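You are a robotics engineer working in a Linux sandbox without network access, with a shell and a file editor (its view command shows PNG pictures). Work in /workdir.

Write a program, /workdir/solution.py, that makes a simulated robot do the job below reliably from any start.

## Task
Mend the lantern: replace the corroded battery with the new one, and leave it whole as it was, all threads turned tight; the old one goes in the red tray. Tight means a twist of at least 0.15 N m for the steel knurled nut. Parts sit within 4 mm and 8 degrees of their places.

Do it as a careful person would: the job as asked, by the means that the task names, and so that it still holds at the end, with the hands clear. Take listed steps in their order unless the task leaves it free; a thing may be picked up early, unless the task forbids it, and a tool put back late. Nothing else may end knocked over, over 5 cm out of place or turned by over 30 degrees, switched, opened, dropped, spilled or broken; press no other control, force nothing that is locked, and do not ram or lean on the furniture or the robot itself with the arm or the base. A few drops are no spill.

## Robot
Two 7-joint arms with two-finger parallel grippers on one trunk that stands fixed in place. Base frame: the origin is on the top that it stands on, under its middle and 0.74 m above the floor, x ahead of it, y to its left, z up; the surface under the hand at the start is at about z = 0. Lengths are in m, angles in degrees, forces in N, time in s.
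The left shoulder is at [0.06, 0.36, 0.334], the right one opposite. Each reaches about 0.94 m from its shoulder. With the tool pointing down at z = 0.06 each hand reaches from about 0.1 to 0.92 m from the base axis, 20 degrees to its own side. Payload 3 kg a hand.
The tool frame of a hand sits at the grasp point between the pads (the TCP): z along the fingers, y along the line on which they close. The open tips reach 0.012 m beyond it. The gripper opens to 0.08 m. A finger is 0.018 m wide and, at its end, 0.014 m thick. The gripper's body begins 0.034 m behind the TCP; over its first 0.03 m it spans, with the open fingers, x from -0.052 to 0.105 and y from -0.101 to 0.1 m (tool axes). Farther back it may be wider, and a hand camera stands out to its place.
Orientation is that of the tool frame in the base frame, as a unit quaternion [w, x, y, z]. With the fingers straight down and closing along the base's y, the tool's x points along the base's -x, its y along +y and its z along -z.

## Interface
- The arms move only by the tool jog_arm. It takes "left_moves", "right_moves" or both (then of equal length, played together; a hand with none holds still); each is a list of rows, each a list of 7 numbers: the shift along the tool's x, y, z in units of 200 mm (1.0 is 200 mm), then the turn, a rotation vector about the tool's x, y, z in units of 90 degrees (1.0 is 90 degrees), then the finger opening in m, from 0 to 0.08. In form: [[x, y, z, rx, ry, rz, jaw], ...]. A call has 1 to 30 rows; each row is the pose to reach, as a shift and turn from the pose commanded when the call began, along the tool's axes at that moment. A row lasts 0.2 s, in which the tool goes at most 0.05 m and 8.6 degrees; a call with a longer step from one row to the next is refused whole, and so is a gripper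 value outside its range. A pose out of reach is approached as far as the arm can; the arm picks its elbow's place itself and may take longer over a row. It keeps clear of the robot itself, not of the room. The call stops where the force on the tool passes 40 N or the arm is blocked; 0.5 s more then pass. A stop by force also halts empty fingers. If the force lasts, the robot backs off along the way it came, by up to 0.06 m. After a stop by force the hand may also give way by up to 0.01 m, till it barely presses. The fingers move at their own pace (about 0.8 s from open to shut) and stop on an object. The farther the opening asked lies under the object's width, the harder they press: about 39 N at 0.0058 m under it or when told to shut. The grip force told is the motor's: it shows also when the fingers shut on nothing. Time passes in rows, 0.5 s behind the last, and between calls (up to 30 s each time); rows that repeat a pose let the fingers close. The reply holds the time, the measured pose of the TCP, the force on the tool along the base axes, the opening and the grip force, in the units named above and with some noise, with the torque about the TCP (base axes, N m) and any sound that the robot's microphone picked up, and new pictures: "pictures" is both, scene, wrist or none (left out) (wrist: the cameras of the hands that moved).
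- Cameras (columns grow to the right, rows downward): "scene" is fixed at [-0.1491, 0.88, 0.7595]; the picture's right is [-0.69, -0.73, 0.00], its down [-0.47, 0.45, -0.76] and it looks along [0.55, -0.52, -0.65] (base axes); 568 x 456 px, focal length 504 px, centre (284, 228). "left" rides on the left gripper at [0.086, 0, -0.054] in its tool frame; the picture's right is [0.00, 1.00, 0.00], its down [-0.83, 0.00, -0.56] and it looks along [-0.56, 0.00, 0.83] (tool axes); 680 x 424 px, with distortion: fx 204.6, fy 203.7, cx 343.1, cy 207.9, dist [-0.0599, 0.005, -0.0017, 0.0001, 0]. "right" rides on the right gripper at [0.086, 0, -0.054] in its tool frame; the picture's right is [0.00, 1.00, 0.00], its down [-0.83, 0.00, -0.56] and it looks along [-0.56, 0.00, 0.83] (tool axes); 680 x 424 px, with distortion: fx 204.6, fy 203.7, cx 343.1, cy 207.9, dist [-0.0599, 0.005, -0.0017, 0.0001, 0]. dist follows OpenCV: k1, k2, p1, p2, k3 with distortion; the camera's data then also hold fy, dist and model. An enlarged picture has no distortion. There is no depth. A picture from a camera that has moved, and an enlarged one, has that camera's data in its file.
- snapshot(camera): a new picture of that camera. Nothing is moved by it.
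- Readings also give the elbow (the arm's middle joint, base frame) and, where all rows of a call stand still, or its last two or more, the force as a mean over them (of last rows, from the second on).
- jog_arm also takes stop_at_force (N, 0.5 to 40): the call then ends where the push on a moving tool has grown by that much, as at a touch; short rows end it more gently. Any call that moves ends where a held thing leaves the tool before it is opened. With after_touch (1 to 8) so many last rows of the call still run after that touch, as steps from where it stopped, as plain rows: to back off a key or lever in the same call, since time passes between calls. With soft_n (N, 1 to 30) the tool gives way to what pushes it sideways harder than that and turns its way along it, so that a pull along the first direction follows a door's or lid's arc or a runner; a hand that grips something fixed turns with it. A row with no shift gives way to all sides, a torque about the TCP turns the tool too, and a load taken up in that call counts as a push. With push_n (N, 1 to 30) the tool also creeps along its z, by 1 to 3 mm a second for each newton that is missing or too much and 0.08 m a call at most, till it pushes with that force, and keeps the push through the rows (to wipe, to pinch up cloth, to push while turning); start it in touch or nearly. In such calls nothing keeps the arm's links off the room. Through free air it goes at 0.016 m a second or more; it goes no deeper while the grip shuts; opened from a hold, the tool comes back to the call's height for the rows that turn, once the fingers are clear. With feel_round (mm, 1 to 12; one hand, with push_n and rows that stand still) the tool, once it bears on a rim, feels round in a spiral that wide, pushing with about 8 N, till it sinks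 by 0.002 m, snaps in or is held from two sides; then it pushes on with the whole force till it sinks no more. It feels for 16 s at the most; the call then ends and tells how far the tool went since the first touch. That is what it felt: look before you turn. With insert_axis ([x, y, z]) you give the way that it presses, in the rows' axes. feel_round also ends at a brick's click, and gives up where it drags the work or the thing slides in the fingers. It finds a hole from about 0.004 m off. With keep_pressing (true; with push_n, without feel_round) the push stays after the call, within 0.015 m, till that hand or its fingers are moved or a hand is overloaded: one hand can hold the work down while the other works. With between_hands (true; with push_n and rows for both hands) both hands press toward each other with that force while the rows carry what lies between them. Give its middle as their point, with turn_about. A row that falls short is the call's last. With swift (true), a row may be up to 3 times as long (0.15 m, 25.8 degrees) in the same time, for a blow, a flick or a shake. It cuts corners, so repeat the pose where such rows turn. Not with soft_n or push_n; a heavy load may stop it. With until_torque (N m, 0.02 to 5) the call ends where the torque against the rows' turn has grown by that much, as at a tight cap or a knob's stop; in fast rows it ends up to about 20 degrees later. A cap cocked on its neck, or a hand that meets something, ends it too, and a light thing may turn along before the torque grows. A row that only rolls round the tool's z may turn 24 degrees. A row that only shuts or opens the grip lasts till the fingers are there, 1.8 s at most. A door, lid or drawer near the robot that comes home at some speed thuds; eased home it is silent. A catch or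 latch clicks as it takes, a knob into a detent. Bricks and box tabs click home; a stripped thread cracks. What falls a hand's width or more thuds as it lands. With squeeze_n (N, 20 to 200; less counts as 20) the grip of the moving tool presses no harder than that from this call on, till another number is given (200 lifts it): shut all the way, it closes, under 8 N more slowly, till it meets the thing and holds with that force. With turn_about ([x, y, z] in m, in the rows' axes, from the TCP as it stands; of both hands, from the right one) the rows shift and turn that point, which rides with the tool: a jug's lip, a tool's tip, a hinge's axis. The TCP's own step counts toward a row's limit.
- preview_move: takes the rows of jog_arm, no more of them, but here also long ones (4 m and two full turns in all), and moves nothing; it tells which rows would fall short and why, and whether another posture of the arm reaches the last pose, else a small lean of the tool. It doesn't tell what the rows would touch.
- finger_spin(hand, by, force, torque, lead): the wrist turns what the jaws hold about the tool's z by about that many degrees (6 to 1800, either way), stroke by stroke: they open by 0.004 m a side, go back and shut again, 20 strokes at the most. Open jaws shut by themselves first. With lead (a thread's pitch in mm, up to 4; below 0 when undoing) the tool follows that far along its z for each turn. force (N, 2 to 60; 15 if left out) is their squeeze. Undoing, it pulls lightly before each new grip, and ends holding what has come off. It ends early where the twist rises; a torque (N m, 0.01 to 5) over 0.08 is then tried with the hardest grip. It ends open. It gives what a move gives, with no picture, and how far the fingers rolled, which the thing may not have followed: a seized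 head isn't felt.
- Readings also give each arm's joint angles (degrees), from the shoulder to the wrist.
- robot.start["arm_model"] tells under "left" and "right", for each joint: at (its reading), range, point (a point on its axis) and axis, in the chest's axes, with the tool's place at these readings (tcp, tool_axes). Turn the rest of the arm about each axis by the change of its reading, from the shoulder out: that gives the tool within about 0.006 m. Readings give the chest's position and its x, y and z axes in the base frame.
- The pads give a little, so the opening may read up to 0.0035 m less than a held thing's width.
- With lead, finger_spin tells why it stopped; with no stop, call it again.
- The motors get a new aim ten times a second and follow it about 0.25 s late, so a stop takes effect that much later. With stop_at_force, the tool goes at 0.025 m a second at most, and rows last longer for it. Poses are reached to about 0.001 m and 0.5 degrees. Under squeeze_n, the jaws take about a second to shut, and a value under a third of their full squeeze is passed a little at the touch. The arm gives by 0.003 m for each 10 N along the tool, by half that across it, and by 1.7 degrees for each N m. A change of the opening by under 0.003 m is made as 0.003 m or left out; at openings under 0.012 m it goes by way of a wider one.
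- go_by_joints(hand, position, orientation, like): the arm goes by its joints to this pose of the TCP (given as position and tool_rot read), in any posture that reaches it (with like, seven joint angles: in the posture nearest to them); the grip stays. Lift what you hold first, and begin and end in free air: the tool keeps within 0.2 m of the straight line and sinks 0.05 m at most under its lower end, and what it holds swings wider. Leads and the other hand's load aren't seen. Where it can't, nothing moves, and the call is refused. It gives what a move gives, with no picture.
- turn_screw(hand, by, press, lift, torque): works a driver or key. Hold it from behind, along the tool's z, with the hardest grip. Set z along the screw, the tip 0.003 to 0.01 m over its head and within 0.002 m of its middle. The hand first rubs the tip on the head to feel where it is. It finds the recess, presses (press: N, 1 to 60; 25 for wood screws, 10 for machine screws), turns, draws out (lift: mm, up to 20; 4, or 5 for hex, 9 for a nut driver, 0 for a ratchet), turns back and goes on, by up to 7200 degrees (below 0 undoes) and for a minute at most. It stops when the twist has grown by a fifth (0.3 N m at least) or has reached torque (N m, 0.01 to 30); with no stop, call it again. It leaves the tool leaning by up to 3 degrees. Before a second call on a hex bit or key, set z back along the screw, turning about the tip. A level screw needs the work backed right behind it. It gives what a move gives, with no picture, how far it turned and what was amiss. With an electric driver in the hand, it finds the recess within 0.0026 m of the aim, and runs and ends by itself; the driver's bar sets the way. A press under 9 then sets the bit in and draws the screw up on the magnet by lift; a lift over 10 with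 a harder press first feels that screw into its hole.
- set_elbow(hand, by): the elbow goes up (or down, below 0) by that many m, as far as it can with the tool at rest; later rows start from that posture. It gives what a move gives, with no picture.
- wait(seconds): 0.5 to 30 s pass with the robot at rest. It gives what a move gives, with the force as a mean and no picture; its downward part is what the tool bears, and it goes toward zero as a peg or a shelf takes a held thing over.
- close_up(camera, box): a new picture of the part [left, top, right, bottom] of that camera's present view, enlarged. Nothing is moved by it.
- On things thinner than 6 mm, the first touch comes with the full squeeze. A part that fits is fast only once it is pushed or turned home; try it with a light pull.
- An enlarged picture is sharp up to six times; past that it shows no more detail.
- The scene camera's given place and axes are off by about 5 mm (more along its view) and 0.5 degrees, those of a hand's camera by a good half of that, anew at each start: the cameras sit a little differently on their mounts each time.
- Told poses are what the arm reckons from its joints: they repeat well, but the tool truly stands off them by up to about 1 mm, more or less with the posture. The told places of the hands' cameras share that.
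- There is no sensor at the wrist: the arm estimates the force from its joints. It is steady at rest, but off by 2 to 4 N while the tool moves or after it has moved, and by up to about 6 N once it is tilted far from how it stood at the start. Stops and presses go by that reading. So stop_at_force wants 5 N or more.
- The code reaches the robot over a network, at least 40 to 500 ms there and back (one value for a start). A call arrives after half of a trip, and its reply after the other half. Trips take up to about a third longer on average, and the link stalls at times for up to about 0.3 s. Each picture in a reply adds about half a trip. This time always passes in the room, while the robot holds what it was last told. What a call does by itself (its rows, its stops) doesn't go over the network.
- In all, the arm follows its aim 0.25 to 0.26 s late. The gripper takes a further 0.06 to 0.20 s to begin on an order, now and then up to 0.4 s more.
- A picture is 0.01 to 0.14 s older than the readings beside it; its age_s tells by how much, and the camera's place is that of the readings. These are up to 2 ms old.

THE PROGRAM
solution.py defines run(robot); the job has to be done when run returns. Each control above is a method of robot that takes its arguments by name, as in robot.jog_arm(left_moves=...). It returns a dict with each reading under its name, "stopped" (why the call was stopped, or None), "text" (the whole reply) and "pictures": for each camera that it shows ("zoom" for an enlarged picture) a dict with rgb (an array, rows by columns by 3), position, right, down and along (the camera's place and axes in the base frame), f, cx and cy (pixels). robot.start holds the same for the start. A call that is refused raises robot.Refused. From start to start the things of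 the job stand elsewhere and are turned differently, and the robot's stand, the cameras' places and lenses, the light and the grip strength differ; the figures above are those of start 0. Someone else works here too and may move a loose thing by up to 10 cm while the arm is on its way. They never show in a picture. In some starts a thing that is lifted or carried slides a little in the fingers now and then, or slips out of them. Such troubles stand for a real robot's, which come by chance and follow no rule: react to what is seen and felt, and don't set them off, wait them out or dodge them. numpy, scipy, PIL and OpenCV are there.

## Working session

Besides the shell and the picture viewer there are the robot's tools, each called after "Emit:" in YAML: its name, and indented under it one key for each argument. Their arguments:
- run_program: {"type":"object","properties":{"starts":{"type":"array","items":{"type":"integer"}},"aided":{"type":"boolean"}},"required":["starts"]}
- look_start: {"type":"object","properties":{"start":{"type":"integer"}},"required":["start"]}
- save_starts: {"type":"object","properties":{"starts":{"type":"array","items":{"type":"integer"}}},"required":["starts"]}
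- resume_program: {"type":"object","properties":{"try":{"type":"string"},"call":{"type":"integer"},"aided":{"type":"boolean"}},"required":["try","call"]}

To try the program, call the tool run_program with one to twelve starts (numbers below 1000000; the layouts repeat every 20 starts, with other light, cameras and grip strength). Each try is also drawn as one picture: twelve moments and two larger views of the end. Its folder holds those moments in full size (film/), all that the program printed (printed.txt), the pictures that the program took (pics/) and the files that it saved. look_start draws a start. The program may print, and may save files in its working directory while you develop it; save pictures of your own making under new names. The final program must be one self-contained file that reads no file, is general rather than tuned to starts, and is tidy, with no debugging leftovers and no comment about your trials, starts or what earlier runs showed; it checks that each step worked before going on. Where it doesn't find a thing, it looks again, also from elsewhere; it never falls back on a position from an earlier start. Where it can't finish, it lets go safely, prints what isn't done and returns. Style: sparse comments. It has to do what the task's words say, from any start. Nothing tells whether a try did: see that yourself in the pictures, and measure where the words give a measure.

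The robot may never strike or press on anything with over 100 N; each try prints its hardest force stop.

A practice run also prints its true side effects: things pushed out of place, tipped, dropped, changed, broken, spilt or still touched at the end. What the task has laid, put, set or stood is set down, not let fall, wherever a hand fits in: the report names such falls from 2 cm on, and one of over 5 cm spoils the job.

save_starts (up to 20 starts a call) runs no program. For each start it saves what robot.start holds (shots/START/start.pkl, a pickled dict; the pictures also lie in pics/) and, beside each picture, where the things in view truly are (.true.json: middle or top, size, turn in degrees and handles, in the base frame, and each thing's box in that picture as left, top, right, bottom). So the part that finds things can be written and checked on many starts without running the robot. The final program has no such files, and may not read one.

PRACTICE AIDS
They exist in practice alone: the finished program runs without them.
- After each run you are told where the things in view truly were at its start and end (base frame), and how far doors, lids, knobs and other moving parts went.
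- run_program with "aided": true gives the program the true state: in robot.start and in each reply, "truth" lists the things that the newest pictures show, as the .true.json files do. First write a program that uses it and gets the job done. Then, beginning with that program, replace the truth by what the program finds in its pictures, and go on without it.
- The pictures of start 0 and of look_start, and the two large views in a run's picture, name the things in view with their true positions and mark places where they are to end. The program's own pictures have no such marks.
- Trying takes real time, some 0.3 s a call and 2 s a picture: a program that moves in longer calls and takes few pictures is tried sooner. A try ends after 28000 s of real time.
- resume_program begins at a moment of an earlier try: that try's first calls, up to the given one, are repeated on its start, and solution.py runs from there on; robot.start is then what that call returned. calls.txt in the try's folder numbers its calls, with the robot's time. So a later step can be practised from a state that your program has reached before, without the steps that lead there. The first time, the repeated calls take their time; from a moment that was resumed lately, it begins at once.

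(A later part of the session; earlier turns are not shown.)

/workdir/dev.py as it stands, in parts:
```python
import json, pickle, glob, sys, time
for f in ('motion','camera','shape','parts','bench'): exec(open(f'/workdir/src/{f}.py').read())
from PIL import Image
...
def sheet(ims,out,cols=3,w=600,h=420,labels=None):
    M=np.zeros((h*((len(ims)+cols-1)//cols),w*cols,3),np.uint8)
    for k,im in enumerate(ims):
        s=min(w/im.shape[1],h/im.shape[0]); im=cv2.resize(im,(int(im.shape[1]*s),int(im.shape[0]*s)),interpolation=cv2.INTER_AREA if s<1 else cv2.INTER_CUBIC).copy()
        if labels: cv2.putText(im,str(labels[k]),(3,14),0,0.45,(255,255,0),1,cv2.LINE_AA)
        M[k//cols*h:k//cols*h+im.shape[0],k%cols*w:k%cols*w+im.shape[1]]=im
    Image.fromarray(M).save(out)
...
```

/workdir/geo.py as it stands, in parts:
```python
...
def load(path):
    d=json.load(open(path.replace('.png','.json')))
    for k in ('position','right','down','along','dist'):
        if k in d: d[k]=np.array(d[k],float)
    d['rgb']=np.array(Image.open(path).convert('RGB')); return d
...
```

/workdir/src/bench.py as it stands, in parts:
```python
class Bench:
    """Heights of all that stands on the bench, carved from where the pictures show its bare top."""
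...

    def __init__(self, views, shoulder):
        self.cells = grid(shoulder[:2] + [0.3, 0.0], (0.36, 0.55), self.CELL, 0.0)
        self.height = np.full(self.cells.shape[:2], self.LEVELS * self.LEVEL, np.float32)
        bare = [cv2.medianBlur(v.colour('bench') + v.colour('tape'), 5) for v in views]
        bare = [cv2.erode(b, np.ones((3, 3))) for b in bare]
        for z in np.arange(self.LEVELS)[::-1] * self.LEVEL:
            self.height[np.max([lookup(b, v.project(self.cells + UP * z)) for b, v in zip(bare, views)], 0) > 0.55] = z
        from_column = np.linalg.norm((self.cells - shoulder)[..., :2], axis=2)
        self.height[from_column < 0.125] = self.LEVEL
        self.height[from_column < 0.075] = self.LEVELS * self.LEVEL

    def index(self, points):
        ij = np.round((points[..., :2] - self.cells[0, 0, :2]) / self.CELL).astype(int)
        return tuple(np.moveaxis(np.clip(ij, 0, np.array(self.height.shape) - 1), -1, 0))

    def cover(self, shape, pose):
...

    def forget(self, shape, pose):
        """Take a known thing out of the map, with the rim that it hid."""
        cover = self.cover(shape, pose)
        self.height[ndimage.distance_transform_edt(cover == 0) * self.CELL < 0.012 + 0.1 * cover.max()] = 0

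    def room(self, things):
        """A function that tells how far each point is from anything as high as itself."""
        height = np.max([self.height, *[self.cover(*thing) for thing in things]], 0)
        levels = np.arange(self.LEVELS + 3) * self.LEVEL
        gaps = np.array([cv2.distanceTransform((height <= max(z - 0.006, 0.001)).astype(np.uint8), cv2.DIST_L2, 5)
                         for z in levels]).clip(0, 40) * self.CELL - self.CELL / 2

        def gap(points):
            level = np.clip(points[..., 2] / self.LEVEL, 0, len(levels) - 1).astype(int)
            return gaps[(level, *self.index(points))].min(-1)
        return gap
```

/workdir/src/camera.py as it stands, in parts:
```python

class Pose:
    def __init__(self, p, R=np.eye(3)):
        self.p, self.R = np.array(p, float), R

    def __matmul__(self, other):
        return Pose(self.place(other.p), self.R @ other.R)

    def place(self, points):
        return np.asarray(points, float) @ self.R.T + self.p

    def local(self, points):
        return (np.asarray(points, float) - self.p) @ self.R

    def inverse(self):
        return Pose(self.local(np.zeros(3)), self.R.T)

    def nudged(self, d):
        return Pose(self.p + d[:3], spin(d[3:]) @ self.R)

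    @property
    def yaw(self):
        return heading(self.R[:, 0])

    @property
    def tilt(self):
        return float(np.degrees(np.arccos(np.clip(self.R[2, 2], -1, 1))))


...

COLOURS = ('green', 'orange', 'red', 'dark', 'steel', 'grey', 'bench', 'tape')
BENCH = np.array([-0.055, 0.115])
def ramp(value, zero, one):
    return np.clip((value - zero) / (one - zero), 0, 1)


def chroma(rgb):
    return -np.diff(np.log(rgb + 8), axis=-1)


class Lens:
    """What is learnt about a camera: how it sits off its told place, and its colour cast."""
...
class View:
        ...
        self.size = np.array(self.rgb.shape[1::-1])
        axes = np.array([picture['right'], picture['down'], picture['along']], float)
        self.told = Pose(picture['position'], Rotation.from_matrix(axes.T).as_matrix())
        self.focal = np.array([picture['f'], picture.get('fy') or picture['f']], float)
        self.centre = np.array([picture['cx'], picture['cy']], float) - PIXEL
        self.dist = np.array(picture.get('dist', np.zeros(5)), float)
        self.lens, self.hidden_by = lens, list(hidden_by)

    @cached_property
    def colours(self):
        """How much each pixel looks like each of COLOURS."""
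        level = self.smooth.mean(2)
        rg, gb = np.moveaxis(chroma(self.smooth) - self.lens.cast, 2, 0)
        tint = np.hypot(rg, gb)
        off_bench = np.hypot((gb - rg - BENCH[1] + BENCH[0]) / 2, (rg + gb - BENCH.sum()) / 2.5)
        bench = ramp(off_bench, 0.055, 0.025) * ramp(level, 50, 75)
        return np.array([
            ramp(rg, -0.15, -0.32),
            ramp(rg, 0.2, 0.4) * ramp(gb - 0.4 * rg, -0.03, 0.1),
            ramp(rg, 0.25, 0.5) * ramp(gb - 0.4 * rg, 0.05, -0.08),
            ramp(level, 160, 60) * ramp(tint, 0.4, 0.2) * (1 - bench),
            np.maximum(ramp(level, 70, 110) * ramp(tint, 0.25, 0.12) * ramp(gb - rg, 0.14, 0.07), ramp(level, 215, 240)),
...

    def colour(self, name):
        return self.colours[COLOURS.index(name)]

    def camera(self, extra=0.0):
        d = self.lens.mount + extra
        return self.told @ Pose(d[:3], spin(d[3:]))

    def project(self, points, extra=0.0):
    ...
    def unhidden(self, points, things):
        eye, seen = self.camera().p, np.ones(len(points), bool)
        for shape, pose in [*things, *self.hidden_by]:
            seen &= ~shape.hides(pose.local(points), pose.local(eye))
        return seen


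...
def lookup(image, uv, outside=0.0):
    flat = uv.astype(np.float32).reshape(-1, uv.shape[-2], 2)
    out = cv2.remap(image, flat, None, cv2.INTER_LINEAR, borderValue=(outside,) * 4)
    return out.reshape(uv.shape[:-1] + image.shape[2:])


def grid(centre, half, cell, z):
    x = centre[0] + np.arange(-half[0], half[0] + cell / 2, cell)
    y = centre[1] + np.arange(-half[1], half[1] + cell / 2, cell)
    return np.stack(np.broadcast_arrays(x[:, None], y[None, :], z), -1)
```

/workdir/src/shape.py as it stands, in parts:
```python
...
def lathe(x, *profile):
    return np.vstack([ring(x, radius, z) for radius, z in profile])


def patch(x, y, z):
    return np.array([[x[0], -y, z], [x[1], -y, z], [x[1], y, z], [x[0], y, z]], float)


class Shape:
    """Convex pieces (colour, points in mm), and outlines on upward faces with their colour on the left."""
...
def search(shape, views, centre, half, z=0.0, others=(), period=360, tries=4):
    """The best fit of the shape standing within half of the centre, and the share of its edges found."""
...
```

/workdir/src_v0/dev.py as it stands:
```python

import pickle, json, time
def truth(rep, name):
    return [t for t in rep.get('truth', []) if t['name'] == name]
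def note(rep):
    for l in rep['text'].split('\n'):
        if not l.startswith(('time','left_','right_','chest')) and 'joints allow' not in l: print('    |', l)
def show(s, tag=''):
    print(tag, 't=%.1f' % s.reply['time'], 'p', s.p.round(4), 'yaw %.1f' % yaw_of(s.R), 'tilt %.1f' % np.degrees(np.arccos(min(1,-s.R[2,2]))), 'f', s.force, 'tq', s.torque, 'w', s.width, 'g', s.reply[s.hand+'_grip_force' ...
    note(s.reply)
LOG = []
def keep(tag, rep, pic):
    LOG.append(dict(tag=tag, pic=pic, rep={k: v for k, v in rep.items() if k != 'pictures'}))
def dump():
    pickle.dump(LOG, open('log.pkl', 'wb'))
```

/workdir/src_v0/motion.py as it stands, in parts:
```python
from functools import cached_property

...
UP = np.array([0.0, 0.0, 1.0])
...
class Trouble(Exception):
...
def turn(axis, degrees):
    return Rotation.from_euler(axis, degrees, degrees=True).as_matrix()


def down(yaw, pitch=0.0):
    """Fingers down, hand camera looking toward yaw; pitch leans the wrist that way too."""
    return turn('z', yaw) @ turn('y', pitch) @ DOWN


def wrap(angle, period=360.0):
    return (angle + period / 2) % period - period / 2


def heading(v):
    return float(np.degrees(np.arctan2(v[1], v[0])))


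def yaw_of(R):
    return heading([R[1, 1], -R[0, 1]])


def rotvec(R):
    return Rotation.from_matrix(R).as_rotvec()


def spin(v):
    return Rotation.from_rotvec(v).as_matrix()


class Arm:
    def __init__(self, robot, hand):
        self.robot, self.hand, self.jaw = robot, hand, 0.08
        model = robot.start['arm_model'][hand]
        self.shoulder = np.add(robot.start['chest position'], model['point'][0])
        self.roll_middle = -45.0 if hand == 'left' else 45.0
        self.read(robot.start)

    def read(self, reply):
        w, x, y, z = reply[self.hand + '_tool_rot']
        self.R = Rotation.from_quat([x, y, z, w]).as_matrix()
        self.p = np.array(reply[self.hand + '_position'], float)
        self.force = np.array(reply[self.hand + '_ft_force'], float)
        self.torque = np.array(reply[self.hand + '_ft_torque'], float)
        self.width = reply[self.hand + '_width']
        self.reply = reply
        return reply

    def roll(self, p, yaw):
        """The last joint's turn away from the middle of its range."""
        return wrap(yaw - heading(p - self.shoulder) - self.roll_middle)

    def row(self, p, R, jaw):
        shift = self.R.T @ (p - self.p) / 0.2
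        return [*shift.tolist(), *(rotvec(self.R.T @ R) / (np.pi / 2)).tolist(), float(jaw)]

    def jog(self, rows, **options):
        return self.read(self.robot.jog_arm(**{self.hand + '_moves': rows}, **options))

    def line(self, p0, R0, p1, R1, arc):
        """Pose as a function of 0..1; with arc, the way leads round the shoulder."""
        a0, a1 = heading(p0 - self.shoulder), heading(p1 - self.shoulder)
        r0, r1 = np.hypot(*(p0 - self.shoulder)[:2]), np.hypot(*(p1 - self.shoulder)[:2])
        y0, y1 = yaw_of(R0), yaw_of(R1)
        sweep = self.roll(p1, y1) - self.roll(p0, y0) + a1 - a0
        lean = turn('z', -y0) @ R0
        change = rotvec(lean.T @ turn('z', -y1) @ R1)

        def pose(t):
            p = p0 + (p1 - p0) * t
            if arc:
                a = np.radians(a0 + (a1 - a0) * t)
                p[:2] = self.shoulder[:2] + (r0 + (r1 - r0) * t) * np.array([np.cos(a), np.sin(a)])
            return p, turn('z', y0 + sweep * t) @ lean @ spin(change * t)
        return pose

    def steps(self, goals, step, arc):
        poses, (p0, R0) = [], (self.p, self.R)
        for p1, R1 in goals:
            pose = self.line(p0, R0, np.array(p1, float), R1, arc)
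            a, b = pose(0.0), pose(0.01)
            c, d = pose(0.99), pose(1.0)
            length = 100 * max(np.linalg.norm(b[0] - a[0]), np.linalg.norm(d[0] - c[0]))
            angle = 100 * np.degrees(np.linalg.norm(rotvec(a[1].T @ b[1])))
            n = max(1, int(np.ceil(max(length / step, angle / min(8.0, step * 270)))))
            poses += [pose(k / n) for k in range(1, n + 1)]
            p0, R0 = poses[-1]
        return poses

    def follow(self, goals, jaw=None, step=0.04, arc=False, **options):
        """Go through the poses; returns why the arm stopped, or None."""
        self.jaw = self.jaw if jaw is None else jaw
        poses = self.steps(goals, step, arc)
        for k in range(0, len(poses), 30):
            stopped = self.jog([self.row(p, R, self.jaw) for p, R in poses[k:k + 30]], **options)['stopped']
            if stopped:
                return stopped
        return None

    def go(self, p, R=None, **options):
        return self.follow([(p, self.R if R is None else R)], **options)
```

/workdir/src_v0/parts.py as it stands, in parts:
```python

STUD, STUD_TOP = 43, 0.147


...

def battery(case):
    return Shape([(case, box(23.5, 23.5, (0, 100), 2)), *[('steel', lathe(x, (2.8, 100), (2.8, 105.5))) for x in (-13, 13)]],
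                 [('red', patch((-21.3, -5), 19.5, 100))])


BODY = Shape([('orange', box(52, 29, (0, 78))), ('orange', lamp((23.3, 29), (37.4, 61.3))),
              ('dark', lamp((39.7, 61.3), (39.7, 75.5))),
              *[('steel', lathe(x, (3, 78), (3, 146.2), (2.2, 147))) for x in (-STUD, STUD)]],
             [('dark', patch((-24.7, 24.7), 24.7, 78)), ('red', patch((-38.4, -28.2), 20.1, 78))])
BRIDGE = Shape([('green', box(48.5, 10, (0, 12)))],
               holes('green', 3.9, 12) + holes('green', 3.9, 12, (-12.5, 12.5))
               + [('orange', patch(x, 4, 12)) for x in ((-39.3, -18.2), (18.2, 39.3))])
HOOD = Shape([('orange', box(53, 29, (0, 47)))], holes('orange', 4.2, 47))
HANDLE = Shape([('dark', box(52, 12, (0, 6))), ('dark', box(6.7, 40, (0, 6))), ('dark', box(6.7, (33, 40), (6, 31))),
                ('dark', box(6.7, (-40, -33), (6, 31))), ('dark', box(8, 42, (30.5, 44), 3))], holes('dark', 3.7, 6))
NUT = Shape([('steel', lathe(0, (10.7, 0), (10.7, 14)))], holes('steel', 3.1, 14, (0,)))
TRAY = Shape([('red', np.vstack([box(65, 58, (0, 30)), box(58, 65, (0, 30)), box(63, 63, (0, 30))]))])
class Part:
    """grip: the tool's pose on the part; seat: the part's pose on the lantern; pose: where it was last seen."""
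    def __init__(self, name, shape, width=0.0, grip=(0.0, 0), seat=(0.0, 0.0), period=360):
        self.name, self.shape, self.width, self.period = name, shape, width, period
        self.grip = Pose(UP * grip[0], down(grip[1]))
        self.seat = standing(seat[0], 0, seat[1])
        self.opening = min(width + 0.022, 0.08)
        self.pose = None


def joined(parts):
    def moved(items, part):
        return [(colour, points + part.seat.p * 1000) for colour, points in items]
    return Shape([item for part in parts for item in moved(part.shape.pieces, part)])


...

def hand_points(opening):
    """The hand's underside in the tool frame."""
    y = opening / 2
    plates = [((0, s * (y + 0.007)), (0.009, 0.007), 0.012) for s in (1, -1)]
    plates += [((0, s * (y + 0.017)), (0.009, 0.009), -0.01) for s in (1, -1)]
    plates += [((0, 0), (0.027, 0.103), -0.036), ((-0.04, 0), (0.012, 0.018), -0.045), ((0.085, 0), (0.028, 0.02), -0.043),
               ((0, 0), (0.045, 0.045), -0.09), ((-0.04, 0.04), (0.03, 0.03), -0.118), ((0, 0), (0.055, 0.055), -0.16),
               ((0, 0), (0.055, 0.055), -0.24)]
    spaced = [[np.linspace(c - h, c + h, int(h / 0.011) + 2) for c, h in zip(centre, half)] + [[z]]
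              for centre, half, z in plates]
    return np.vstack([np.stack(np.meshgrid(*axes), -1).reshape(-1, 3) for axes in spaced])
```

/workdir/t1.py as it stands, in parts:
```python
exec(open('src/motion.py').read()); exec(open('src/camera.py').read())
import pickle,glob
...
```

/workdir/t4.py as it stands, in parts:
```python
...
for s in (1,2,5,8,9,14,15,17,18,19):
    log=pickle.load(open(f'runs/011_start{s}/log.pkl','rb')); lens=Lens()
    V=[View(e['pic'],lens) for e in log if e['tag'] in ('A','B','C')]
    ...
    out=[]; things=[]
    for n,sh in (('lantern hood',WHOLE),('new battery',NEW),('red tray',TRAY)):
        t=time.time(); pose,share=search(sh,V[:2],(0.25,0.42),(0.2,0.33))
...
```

View /workdir/v/m.png

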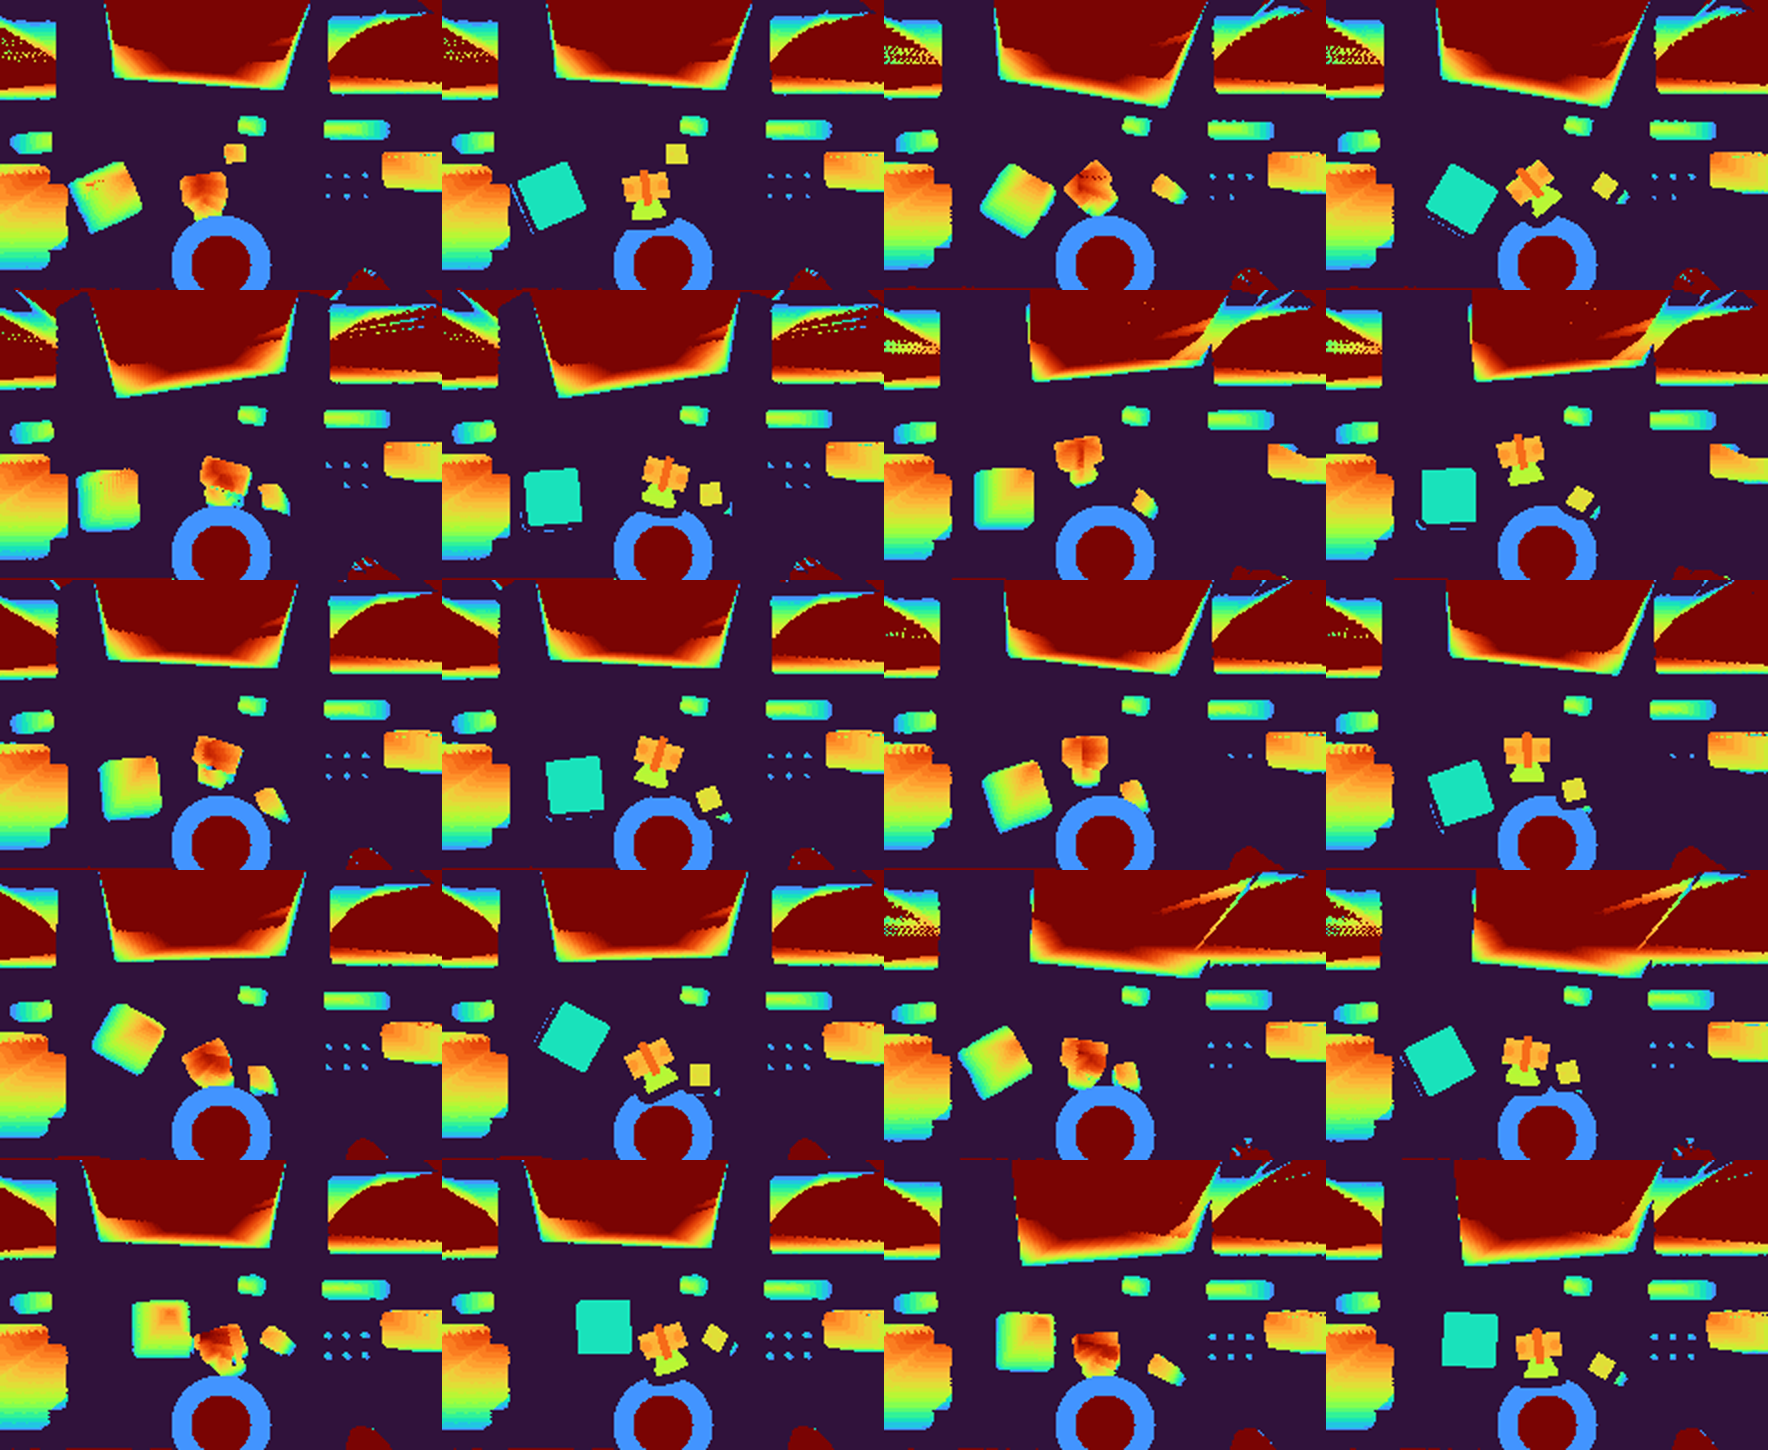

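```bash
cd /workdir && python3 - <<'E'
p='src/bench.py'; s=open(p).read()
a=s.index("    def __init__"); b=s.index("    def index")
s=s[:a]+'''    def __init__(self, views, shoulder, known):
        self.cells = grid(shoulder[:2] + [0.3, 0.0], (0.36, 0.55), self.CELL, 0.0)
        self.height = np.full(self.cells.shape[:2], self.LEVELS * self.LEVEL, np.float32)
        for z in np.arange(self.LEVELS)[::-1] * self.LEVEL:
            self.height[np.max([lookup(v.bare, v.project(self.cells + UP * z)) for v in views], 0) > 0.55] = z
        explained = np.max([self.cover(*thing) for thing in known], 0) > 0
        near = ndimage.binary_dilation(explained, iterations=14)
        explained[near] |= ~np.any([v.unhidden(self.cells[near], known) for v in views], 0)
        self.height[ndimage.distance_transform_edt(~explained) < 4] = 0
        from_column = np.linalg.norm((self.cells - shoulder)[..., :2], axis=2)
        self.height[from_column < 0.11] = self.LEVEL
        self.height[from_column < 0.075] = self.LEVELS * self.LEVEL

'''+s[b:]
a=s.index("    def forget"); b=s.index("    def room")
s=s[:a]+s[b:]
open(p,'w').write(s)
p='src/camera.py'; s=open(p).read()
s=s.replace('''    def colour(self, name):
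        return self.colours[COLOURS.index(name)]
''','''    @cached_property
    def bare(self):
        level = self.smooth.mean(2)
        spotless = ramp(level / (cv2.morphologyEx(level, cv2.MORPH_CLOSE, np.ones((13, 13))) + 1), 0.6, 0.8)
        return cv2.erode(cv2.medianBlur(self.colours[-2] + self.colours[-1], 5) * spotless, np.ones((3, 3)))
''')
open(p,'w').write(s)
p='src/motion.py'; s=open(p).read()
s=s.replace("    return float(np.degrees(np.arctan2(v[1], v[0])))","    return np.degrees(np.arctan2(v[..., 1], v[..., 0]))")
s=s.replace("    return heading([R[1, 1], -R[0, 1]])","    return heading(R[:, 1]) - 90")
a=s.index("class Arm:")
cam=open('src/camera.py').read()
pa=cam.index("class Pose:"); pb=cam.index("COLOURS =")
pose=cam[pa:pb]
open('src/camera.py','w').write(cam[:pa]+cam[pb:])
s=s[:a]+pose+'''class Arm:
    def __init__(self, robot, hand):
        self.robot, self.hand, self.jaw = robot, hand, 0.08
        self.shoulder = np.add(robot.start['chest position'], robot.start['arm_model'][hand]['point'][0])
        self.read(robot.start)

    def read(self, reply):
        w, x, y, z = reply[self.hand + '_tool_rot']
        self.tool = Pose(reply[self.hand + '_position'], Rotation.from_quat([x, y, z, w]).as_matrix())
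        self.width = reply[self.hand + '_width']
        self.reply = reply
        return reply['stopped']

    def roll(self, p, R):
        """The last joint's turn away from the middle of its range."""
        return wrap(yaw_of(R) - heading(p - self.shoulder) + (45 if self.hand == 'left' else -45))

    def reaches(self, p, R, rise=0.16):
        """Whether the tool can stand at p, and come to it from above."""
        to_shoulder = self.shoulder - p + 0.207 * R[:, 2] - np.multiply.outer(np.linspace(0, rise, 5), UP)[:, None]
        along = to_shoulder @ R[:, 2]
        span = np.hypot(along, np.sqrt(np.sum(to_shoulder ** 2, -1) - along ** 2) - 0.088)
        return np.all((span > 0.225) & (span < 0.66), 0) & (np.abs(self.roll(p, R)) < 150)

    def row(self, pose, jaw):
        step = self.tool.inverse() @ pose
        return [*(step.p / 0.2).tolist(), *(rotvec(step.R) / (np.pi / 2)).tolist(), float(jaw)]

    def jog(self, poses_and_jaws, **options):
        rows = [self.row(*item) for item in poses_and_jaws]
        self.jaw = rows[-1][-1]
        return self.read(self.robot.jog_arm(**{self.hand + '_moves': rows}, **options))

    def line(self, start, end, arc=False):
        """Pose as a function of 0..1; with arc, the way leads round the shoulder."""
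        a0, a1 = (heading(pose.p - self.shoulder) for pose in (start, end))
        r0, r1 = (np.hypot(*(pose.p - self.shoulder)[:2]) for pose in (start, end))
        sweep = self.roll(end.p, end.R) - self.roll(start.p, start.R) + a1 - a0
        change = rotvec((turn('z', sweep) @ start.R).T @ end.R)

        def pose(t):
            p = start.p + (end.p - start.p) * t
            if arc:
                p[:2] = self.shoulder[:2] + (r0 + (r1 - r0) * t) * turn('z', a0 + (a1 - a0) * t)[:2, 0]
            return Pose(p, turn('z', sweep * t) @ start.R @ spin(change * t))
        return pose

    def steps(self, way, step, arc=False):
        poses = []
        for start, end in zip(way, way[1:]):
            pose = self.line(start, end, arc)
            bits = [pose(t).inverse() @ pose(t + 0.01) for t in (0, 0.99)]
            length = 100 * max(np.linalg.norm(bit.p) for bit in bits)
            angle = 100 * max(np.degrees(np.linalg.norm(rotvec(bit.R))) for bit in bits)
            n = max(1, int(np.ceil(max(length / step, angle / min(8.0, step * 400)))))
            poses += [pose(k / n) for k in range(1, n + 1)]
        return poses

    def go(self, *way, jaw=None, step=0.04, arc=False, **options):
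        """Go through the poses; returns why the arm stopped, or None."""
        poses = self.steps([self.tool, *way], step, arc)
        for k in range(0, len(poses), 30):
            stopped = self.jog([(pose, self.jaw if jaw is None else jaw) for pose in poses[k:k + 30]], **options)
            if stopped:
                return stopped
        return None

    def grip(self, jaw):
        return self.jog([(self.tool, jaw)] * 2)
'''
s=s.replace('''    @property
    def yaw(self):''','''    def raised(self, height):
        return Pose(self.p + UP * height, self.R)

    def backed(self, length):
        return Pose(self.p - self.R[:, 2] * length, self.R)

    def turned(self, degrees):
        return Pose(self.p, turn('z', degrees) @ self.R)

    @property
    def yaw(self):''')
open(p,'w').write(s)
E
cat > src/plan.py <<'E'


class Scene:
    """What is known of the things, and the choice of places and grips with room for the hand."""

    def __init__(self, arm):
        self.arm, self.bench = arm, None
        self.body = Part('lantern', BODY, 0.016, (0.162, 90))
        self.old = Part('corroded battery', BATTERY, 0.047, (0.0995, 0), (0, 0.005))
        self.new = Part('new battery', BATTERY, 0.047, (0.0995, 0), (0, 0.005))
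        self.bridge = Part('contact bridge', BRIDGE, 0.0194, (0.0145, 0), (0, 0.105), 180)
        self.hood = Part('hood', HOOD, 0.058, (0.045, 0), (0, 0.078), 180)
        self.handle = Part('handle', HANDLE, 0.016, (0.038, 90), (0, 0.125), 180)
        self.nuts = [Part('nut', NUT, 0.022, (0.0155, 0), (x * STUD / 1000, 0.131), 12) for x in (-1, 1)]
        self.tray = Part('red tray', TRAY, period=90)
        self.mounted = [self.old, self.bridge, self.hood, self.handle, *self.nuts]
        self.parts = [self.body, *self.mounted, self.new, self.tray]
        self.whole = joined([self.body, self.hood, self.handle, *self.nuts])

    def things(self, *without):
        return [(part.shape, part.pose) for part in self.parts if part.pose and part not in without]

    def put_lantern(self, pose):
        self.body.pose = pose
        for part in self.mounted:
            part.pose = pose @ part.seat

    def room(self, *without):
        return self.bench.room(self.things(*without))

    def spots(self, shape, grips, gap, places, yaws):
        """Poses of the shape at which all its grips are in reach, with the room that shape and hand have there."""
        cloud = np.vstack([shape.cloud, *[grip.place(hand_points(opening)) for grip, opening in grips]])
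        found = []
        for yaw in yaws:
            R = turn('z', yaw)
            free = places[gap(places[:, None]) > 0.01]
            free = free[np.all([self.arm.reaches(free + R @ grip.p, R @ grip.R) for grip, _ in grips], 0)]
            found += [(Pose(p, R), room) for p, room in zip(free, gap(free[:, None] + cloud @ R.T)) if room > 0.004]
        return found

    def parking(self, part, grips):
        """A free place on the bench, near the lantern."""
        gap, places = self.room(part), self.bench.cells[::3, ::3].reshape(-1, 3)
        found = self.spots(part.shape, [(grip, part.opening) for grip in grips], gap, places, range(0, 360, 20))
        if not found:
            raise Trouble(f'no free place for the {part.name}')
        return min(found, key=lambda f: cramp(f[1]) + np.linalg.norm(f[0].p - self.body.pose.p)
                   + 0.0003 * abs(wrap(f[0].yaw - part.pose.yaw)))[0]

    def best_grip(self, part, grips, gap):
        """Of the grips, the earliest with room for the hand, and its cost."""
        costs = []
        for k, grip in enumerate(grips):
            tool = part.pose @ grip
            room = min(gap(tool.backed(back).place(hand_points(part.opening))) for back in (0, HOVER))
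            reach = all(self.arm.reaches(tool.backed(back).p, tool.R) for back in (0, HOVER))
            costs.append(cramp(room) + 0.002 * k if reach and room > 0.003 else np.inf)
        return grips[np.argmin(costs)], min(costs)

    def work_place(self, hold):
        """Where the upright hand reaches the whole lantern, with a free way there."""
        gap, start = self.room(self.body, *self.mounted), self.body.pose
        grips = [(hold, self.body.opening)] + [(part.seat @ part.grip, part.opening) for part in (self.old, self.handle)]
        grips += [(nut.seat @ nut.grip.turned(side * STROKE), NUT_OPENING) for nut in self.nuts for side in (-1, 1)]
        places = grid(start.p + [0.08, 0, 0], (0.14, 0.2), 0.01, 0.0).reshape(-1, 3)
        found = self.spots(self.whole, grips, gap, places, start.yaw + np.arange(-60, 61, 10))

        def own_cost(pose, room):
            return cramp(room) + np.linalg.norm(pose.p - start.p) + 0.0005 * abs(wrap(pose.yaw - start.yaw))

        best = (np.inf, None)
        for pose, room in sorted(found, key=lambda f: own_cost(*f))[:400]:
            if own_cost(pose, room) > best[0]:
                break
            way = [gap((tool @ hold.inverse()).place(self.whole.cloud)) for tool in map(
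                self.arm.line(start @ hold, pose @ hold), np.linspace(0.1, 1, 10))]
            around = self.bench.room([(BODY, pose)])
            fetch = self.best_grip(self.new, self.new.grips, around)[1]
            best = min(best, (own_cost(pose, room) + np.mean(cramp(np.array(way))) + cramp(2 * min(way)) + fetch, pose),
                       key=lambda b: b[0])
        if best[1] is None:
            raise Trouble('no free place to work on the lantern')
        return best[1]

    def in_tray(self, hold):
        """The tool's pose that stands the old battery in the tray, leaning no more than reach demands."""
        gap, best = self.room(self.old), (np.inf, None)
        places = self.tray.pose.place(grid((0, 0), (0.02, 0.02), 0.01, 0.004).reshape(-1, 3))
        outward = turn('z', heading(self.tray.pose.p - self.arm.shoulder))[:, 1]
        for lean in range(0, 17, 2):
            for yaw in range(0, 360, 15):
                R = spin(outward * np.radians(lean)) @ turn('z', yaw)
                lowest = (BATTERY.corners @ R.T)[:, 2].min()
                tools = places + R @ hold.p - UP * lowest
                costs = (cramp(gap(tools[:, None] + hand_points(self.old.opening) @ (R @ hold.R).T)) + 0.01 * lean
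                         + np.linalg.norm(places - self.tray.pose.p, axis=1) + 0.0001 * abs(wrap(yaw - self.old.pose.yaw)))
                costs[~self.arm.reaches(tools, R @ hold.R)] = np.inf
                best = min(best, (costs.min(), Pose(tools[costs.argmin()], R @ hold.R)), key=lambda b: b[0])
        if best[1] is None:
            raise Trouble('the tray is out of reach')
        return best[1]


def cramp(room):
    return 1000 * np.maximum(0.03 - room, 0) ** 2
E
python3 - <<'E'
p='/workdir/src/parts.py'; s=open(p).read()
a=s.index("def battery(case)"); b=s.index("BODY = ")
s=s[:a]+'''BATTERY = Shape([('grey', box(23.5, 23.5, (0, 100), 2)), *[('steel', lathe(x, (2.8, 100), (2.8, 105.5))) for x in (-13, 13)]],
                [('red', patch((-21.3, -5), 19.5, 100))])
'''+s[b:]
s=s.replace("STUD, STUD_TOP = 43, 0.147","STUD, STUD_TOP = 43, 0.147\nHOVER, STROKE, NUT_OPENING = 0.06, 40, 0.029")
s=s.replace('''        self.pose = None
''','''        self.pose = None
        self.grips = [self.grip]
        if shape is BATTERY:
            self.grips += [Pose(UP * 0.086, down(yaw, pitch)) for pitch in range(0, 51, 10) for yaw in (90, 0, 180, 270)]
        if shape is BODY:
            self.grips = [Pose(self.grip.p, down(90, pitch)) for pitch in (25, 30, 35, 40, 45)]
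''')
s=s.replace("def hand_points(opening):","@lru_cache\ndef hand_points(opening):")
open(p,'w').write(s)
p='/workdir/src/motion.py'; s=open(p).read()
s=s.replace("import cached_property","import cached_property, lru_cache")
open(p,'w').write(s)
E
sed -i "s/'parts','bench')/'parts','bench','plan')/" dev.py
cat > t8.py <<'E'
exec(open('dev.py').read())
class FakeArm(Arm):
    def __init__(s): s.hand='left'; s.shoulder=np.array([0.06,0.36,0.334])
ims=[]
import os
for path in sys.argv[1:]:
    log=pickle.load(open(path+'/log.pkl','rb')); lens=Lens(); sc=Scene(FakeArm())
    V=[View(e['pic'],lens) for e in log if e['tag'] in ('A','B','C')]
    ch=np.vstack([lookup(chroma(v.smooth),v.project(grid((0.3,0.4),(0.15,0.3),0.005,0.)),np.nan).reshape(-1,2) for v in V])
    lens.cast=np.nanmedian(ch,0)-BENCH
    pose,_=search(sc.whole,V[:2],(0.25,0.42),(0.2,0.33)); pose,_=fit(sc.whole,pose,V,reach=0.006,calibrate=True); sc.put_lantern(pose)
    for p in (sc.new,sc.tray): p.pose,_=search(p.shape,V[:2],(0.25,0.42),(0.2,0.33),period=p.period)
    t=time.time(); sc.bench=Bench(V,sc.arm.shoulder,sc.things()); out=[]
    h0=np.max([sc.bench.cover(*t) for t in sc.things()],0)
    hold,c=sc.best_grip(sc.body,sc.body.grips,sc.room(sc.body,*sc.mounted)); out.append('hold %.0f c%.2f'%(hold.tilt,c))
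    w=sc.work_place(hold); out.append('work %s %.0f t%.1f'%(w.p[:2].round(3),w.yaw,time.time()-t)); sc.put_lantern(w); t=time.time()
    for p in (*sc.nuts,sc.handle,sc.hood,sc.bridge):
        p.pose=sc.parking(p,[p.grip]); sc.mounted.remove(p); g=sc.room(p)
        out.append('%s %.0f/%.0f'%(p.name[:3],1000*g(p.pose.place(p.shape.cloud)),1000*g((p.pose@p.grip).place(hand_points(p.opening)))))
    tl=sc.in_tray(sc.old.grip); sc.old.pose=tl@sc.old.grip.inverse(); out.append('lean %.0f'%(180-tl.tilt))
    g,c=sc.best_grip(sc.new,sc.new.grips,sc.room(sc.new)); out.append('new %.0f c%.2f'%(180-g.tilt,c))
    sc.new.pose=sc.parking(sc.new,[g,sc.new.grip]); out.append('stage %.2f t%.1f'%(sc.best_grip(sc.new,[sc.new.grip],sc.room(sc.new))[1],time.time()-t))
    h=np.max([sc.bench.height,*[sc.bench.cover(*t) for t in sc.things()]],0)
    sc.new.pose=None
    out.append('back '+' '.join('%.2f'%sc.best_grip(p,[p.grip],sc.room(*[sc.bridge,sc.hood,sc.handle,*sc.nuts][:k+1]))[1] for k,p in enumerate((sc.bridge,sc.hood,sc.handle,*sc.nuts))))
    print(path[-7:],' | '.join(out))
    im=cv2.applyColorMap(np.uint8(np.sqrt(h/0.28)*255),cv2.COLORMAP_TURBO); im[(h==0)&(h0>0)]=90; ims.append(np.ascontiguousarray(im[::-1,::-1,::-1]))
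sheet(ims,'v/m.png',4,442,290)
E
python3 t8.py runs/011_start*
```

```text
_start1 hold 150 c0.00 | work [0.343 0.503] -73 t3.1 | nut 65/24 | nut 37/28 | han 29/29 | hoo 29/29 | con 37/29 | lean 0 | new 10 c0.01 | stage 0.00 t2.9 | back 0.00 0.00 0.00 inf 0.01
start14 hold 155 c0.00 | work [0.366 0.459] -59 t3.2 | nut 76/29 | nut 52/29 | han 30/40 | hoo 33/34 | con 24/18 | lean 8 | new 50 c0.04 | stage 0.16 t3.1 | back 0.13 0.00 0.00 0.65 0.00
start15 hold 145 c0.00 | work [0.372 0.405] -84 t1.1 | nut 65/37 | nut 35/30 | han 29/37 | hoo 24/22 | con 18/18 | lean 0 | new 40 c0.03 | stage 0.00 t2.7 | back 0.16 0.06 0.00 0.00 inf
start17 hold 150 c0.00 | work [0.354 0.482] -78 t2.6 | nut 80/30 | nut 29/26 | han 32/29 | hoo 33/32 | con 37/26 | lean 0 | new 50 c0.10 | stage 0.01 t3.4 | back 0.01 0.00 0.00 0.01 0.00
start18 hold 150 c0.00 | work [0.388 0.382] -81 t3.3 | nut 38/32 | nut 34/28 | han 26/22 | hoo 29/29 | con 29/32 | lean 2 | new 20 c0.02 | stage 0.00 t3.2 | back 0.00 0.00 0.06 inf 0.01
start19 hold 150 c0.00 | work [0.377 0.391] -84 t2.0 | nut 37/30 | nut 60/28 | han 36/28 | hoo 23/30 | con 37/28 | lean 0 | new 30 c0.03 | stage 0.00 t2.8 | back 0.00 0.06 0.01 inf 0.01
_start2 hold 150 c0.00 | work [0.365 0.453] -79 t1.2 | nut 68/29 | nut 39/29 | han 26/28 | hoo 22/22 | con 22/12 | lean 4 | new 20 c0.02 | stage 0.00 t2.5 | back 0.31 0.06 0.01 inf 0.00
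_start5 hold 150 c0.00 | work [0.342 0.494] -65 t1.3 | nut 72/26 | nut 47/26 | han 26/28 | hoo 30/32 | con 13/8 | lean 0 | new 40 c0.03 | stage 0.16 t2.6 | back inf 0.00 0.00 0.13 0.02
_start8 hold 155 c0.00 | work [0.368 0.436] -79 t2.4 | nut 82/29 | nut 30/28 | han 37/29 | hoo 32/34 | con 29/32 | lean 0 | new 50 c0.04 | stage 0.01 t3.0 | back 0.00 0.00 0.00 0.27 inf
_start9 hold 155 c0.00 | work [0.378 0.41 ] -97 t2.1 | nut 82/29 | nut 37/35 | han 35/33 | hoo 32/28 | con 29/39 | lean 4 | new 50 c0.04 | stage 0.11 t2.6 | back 0.00 0.00 0.00 0.03 0.51
```

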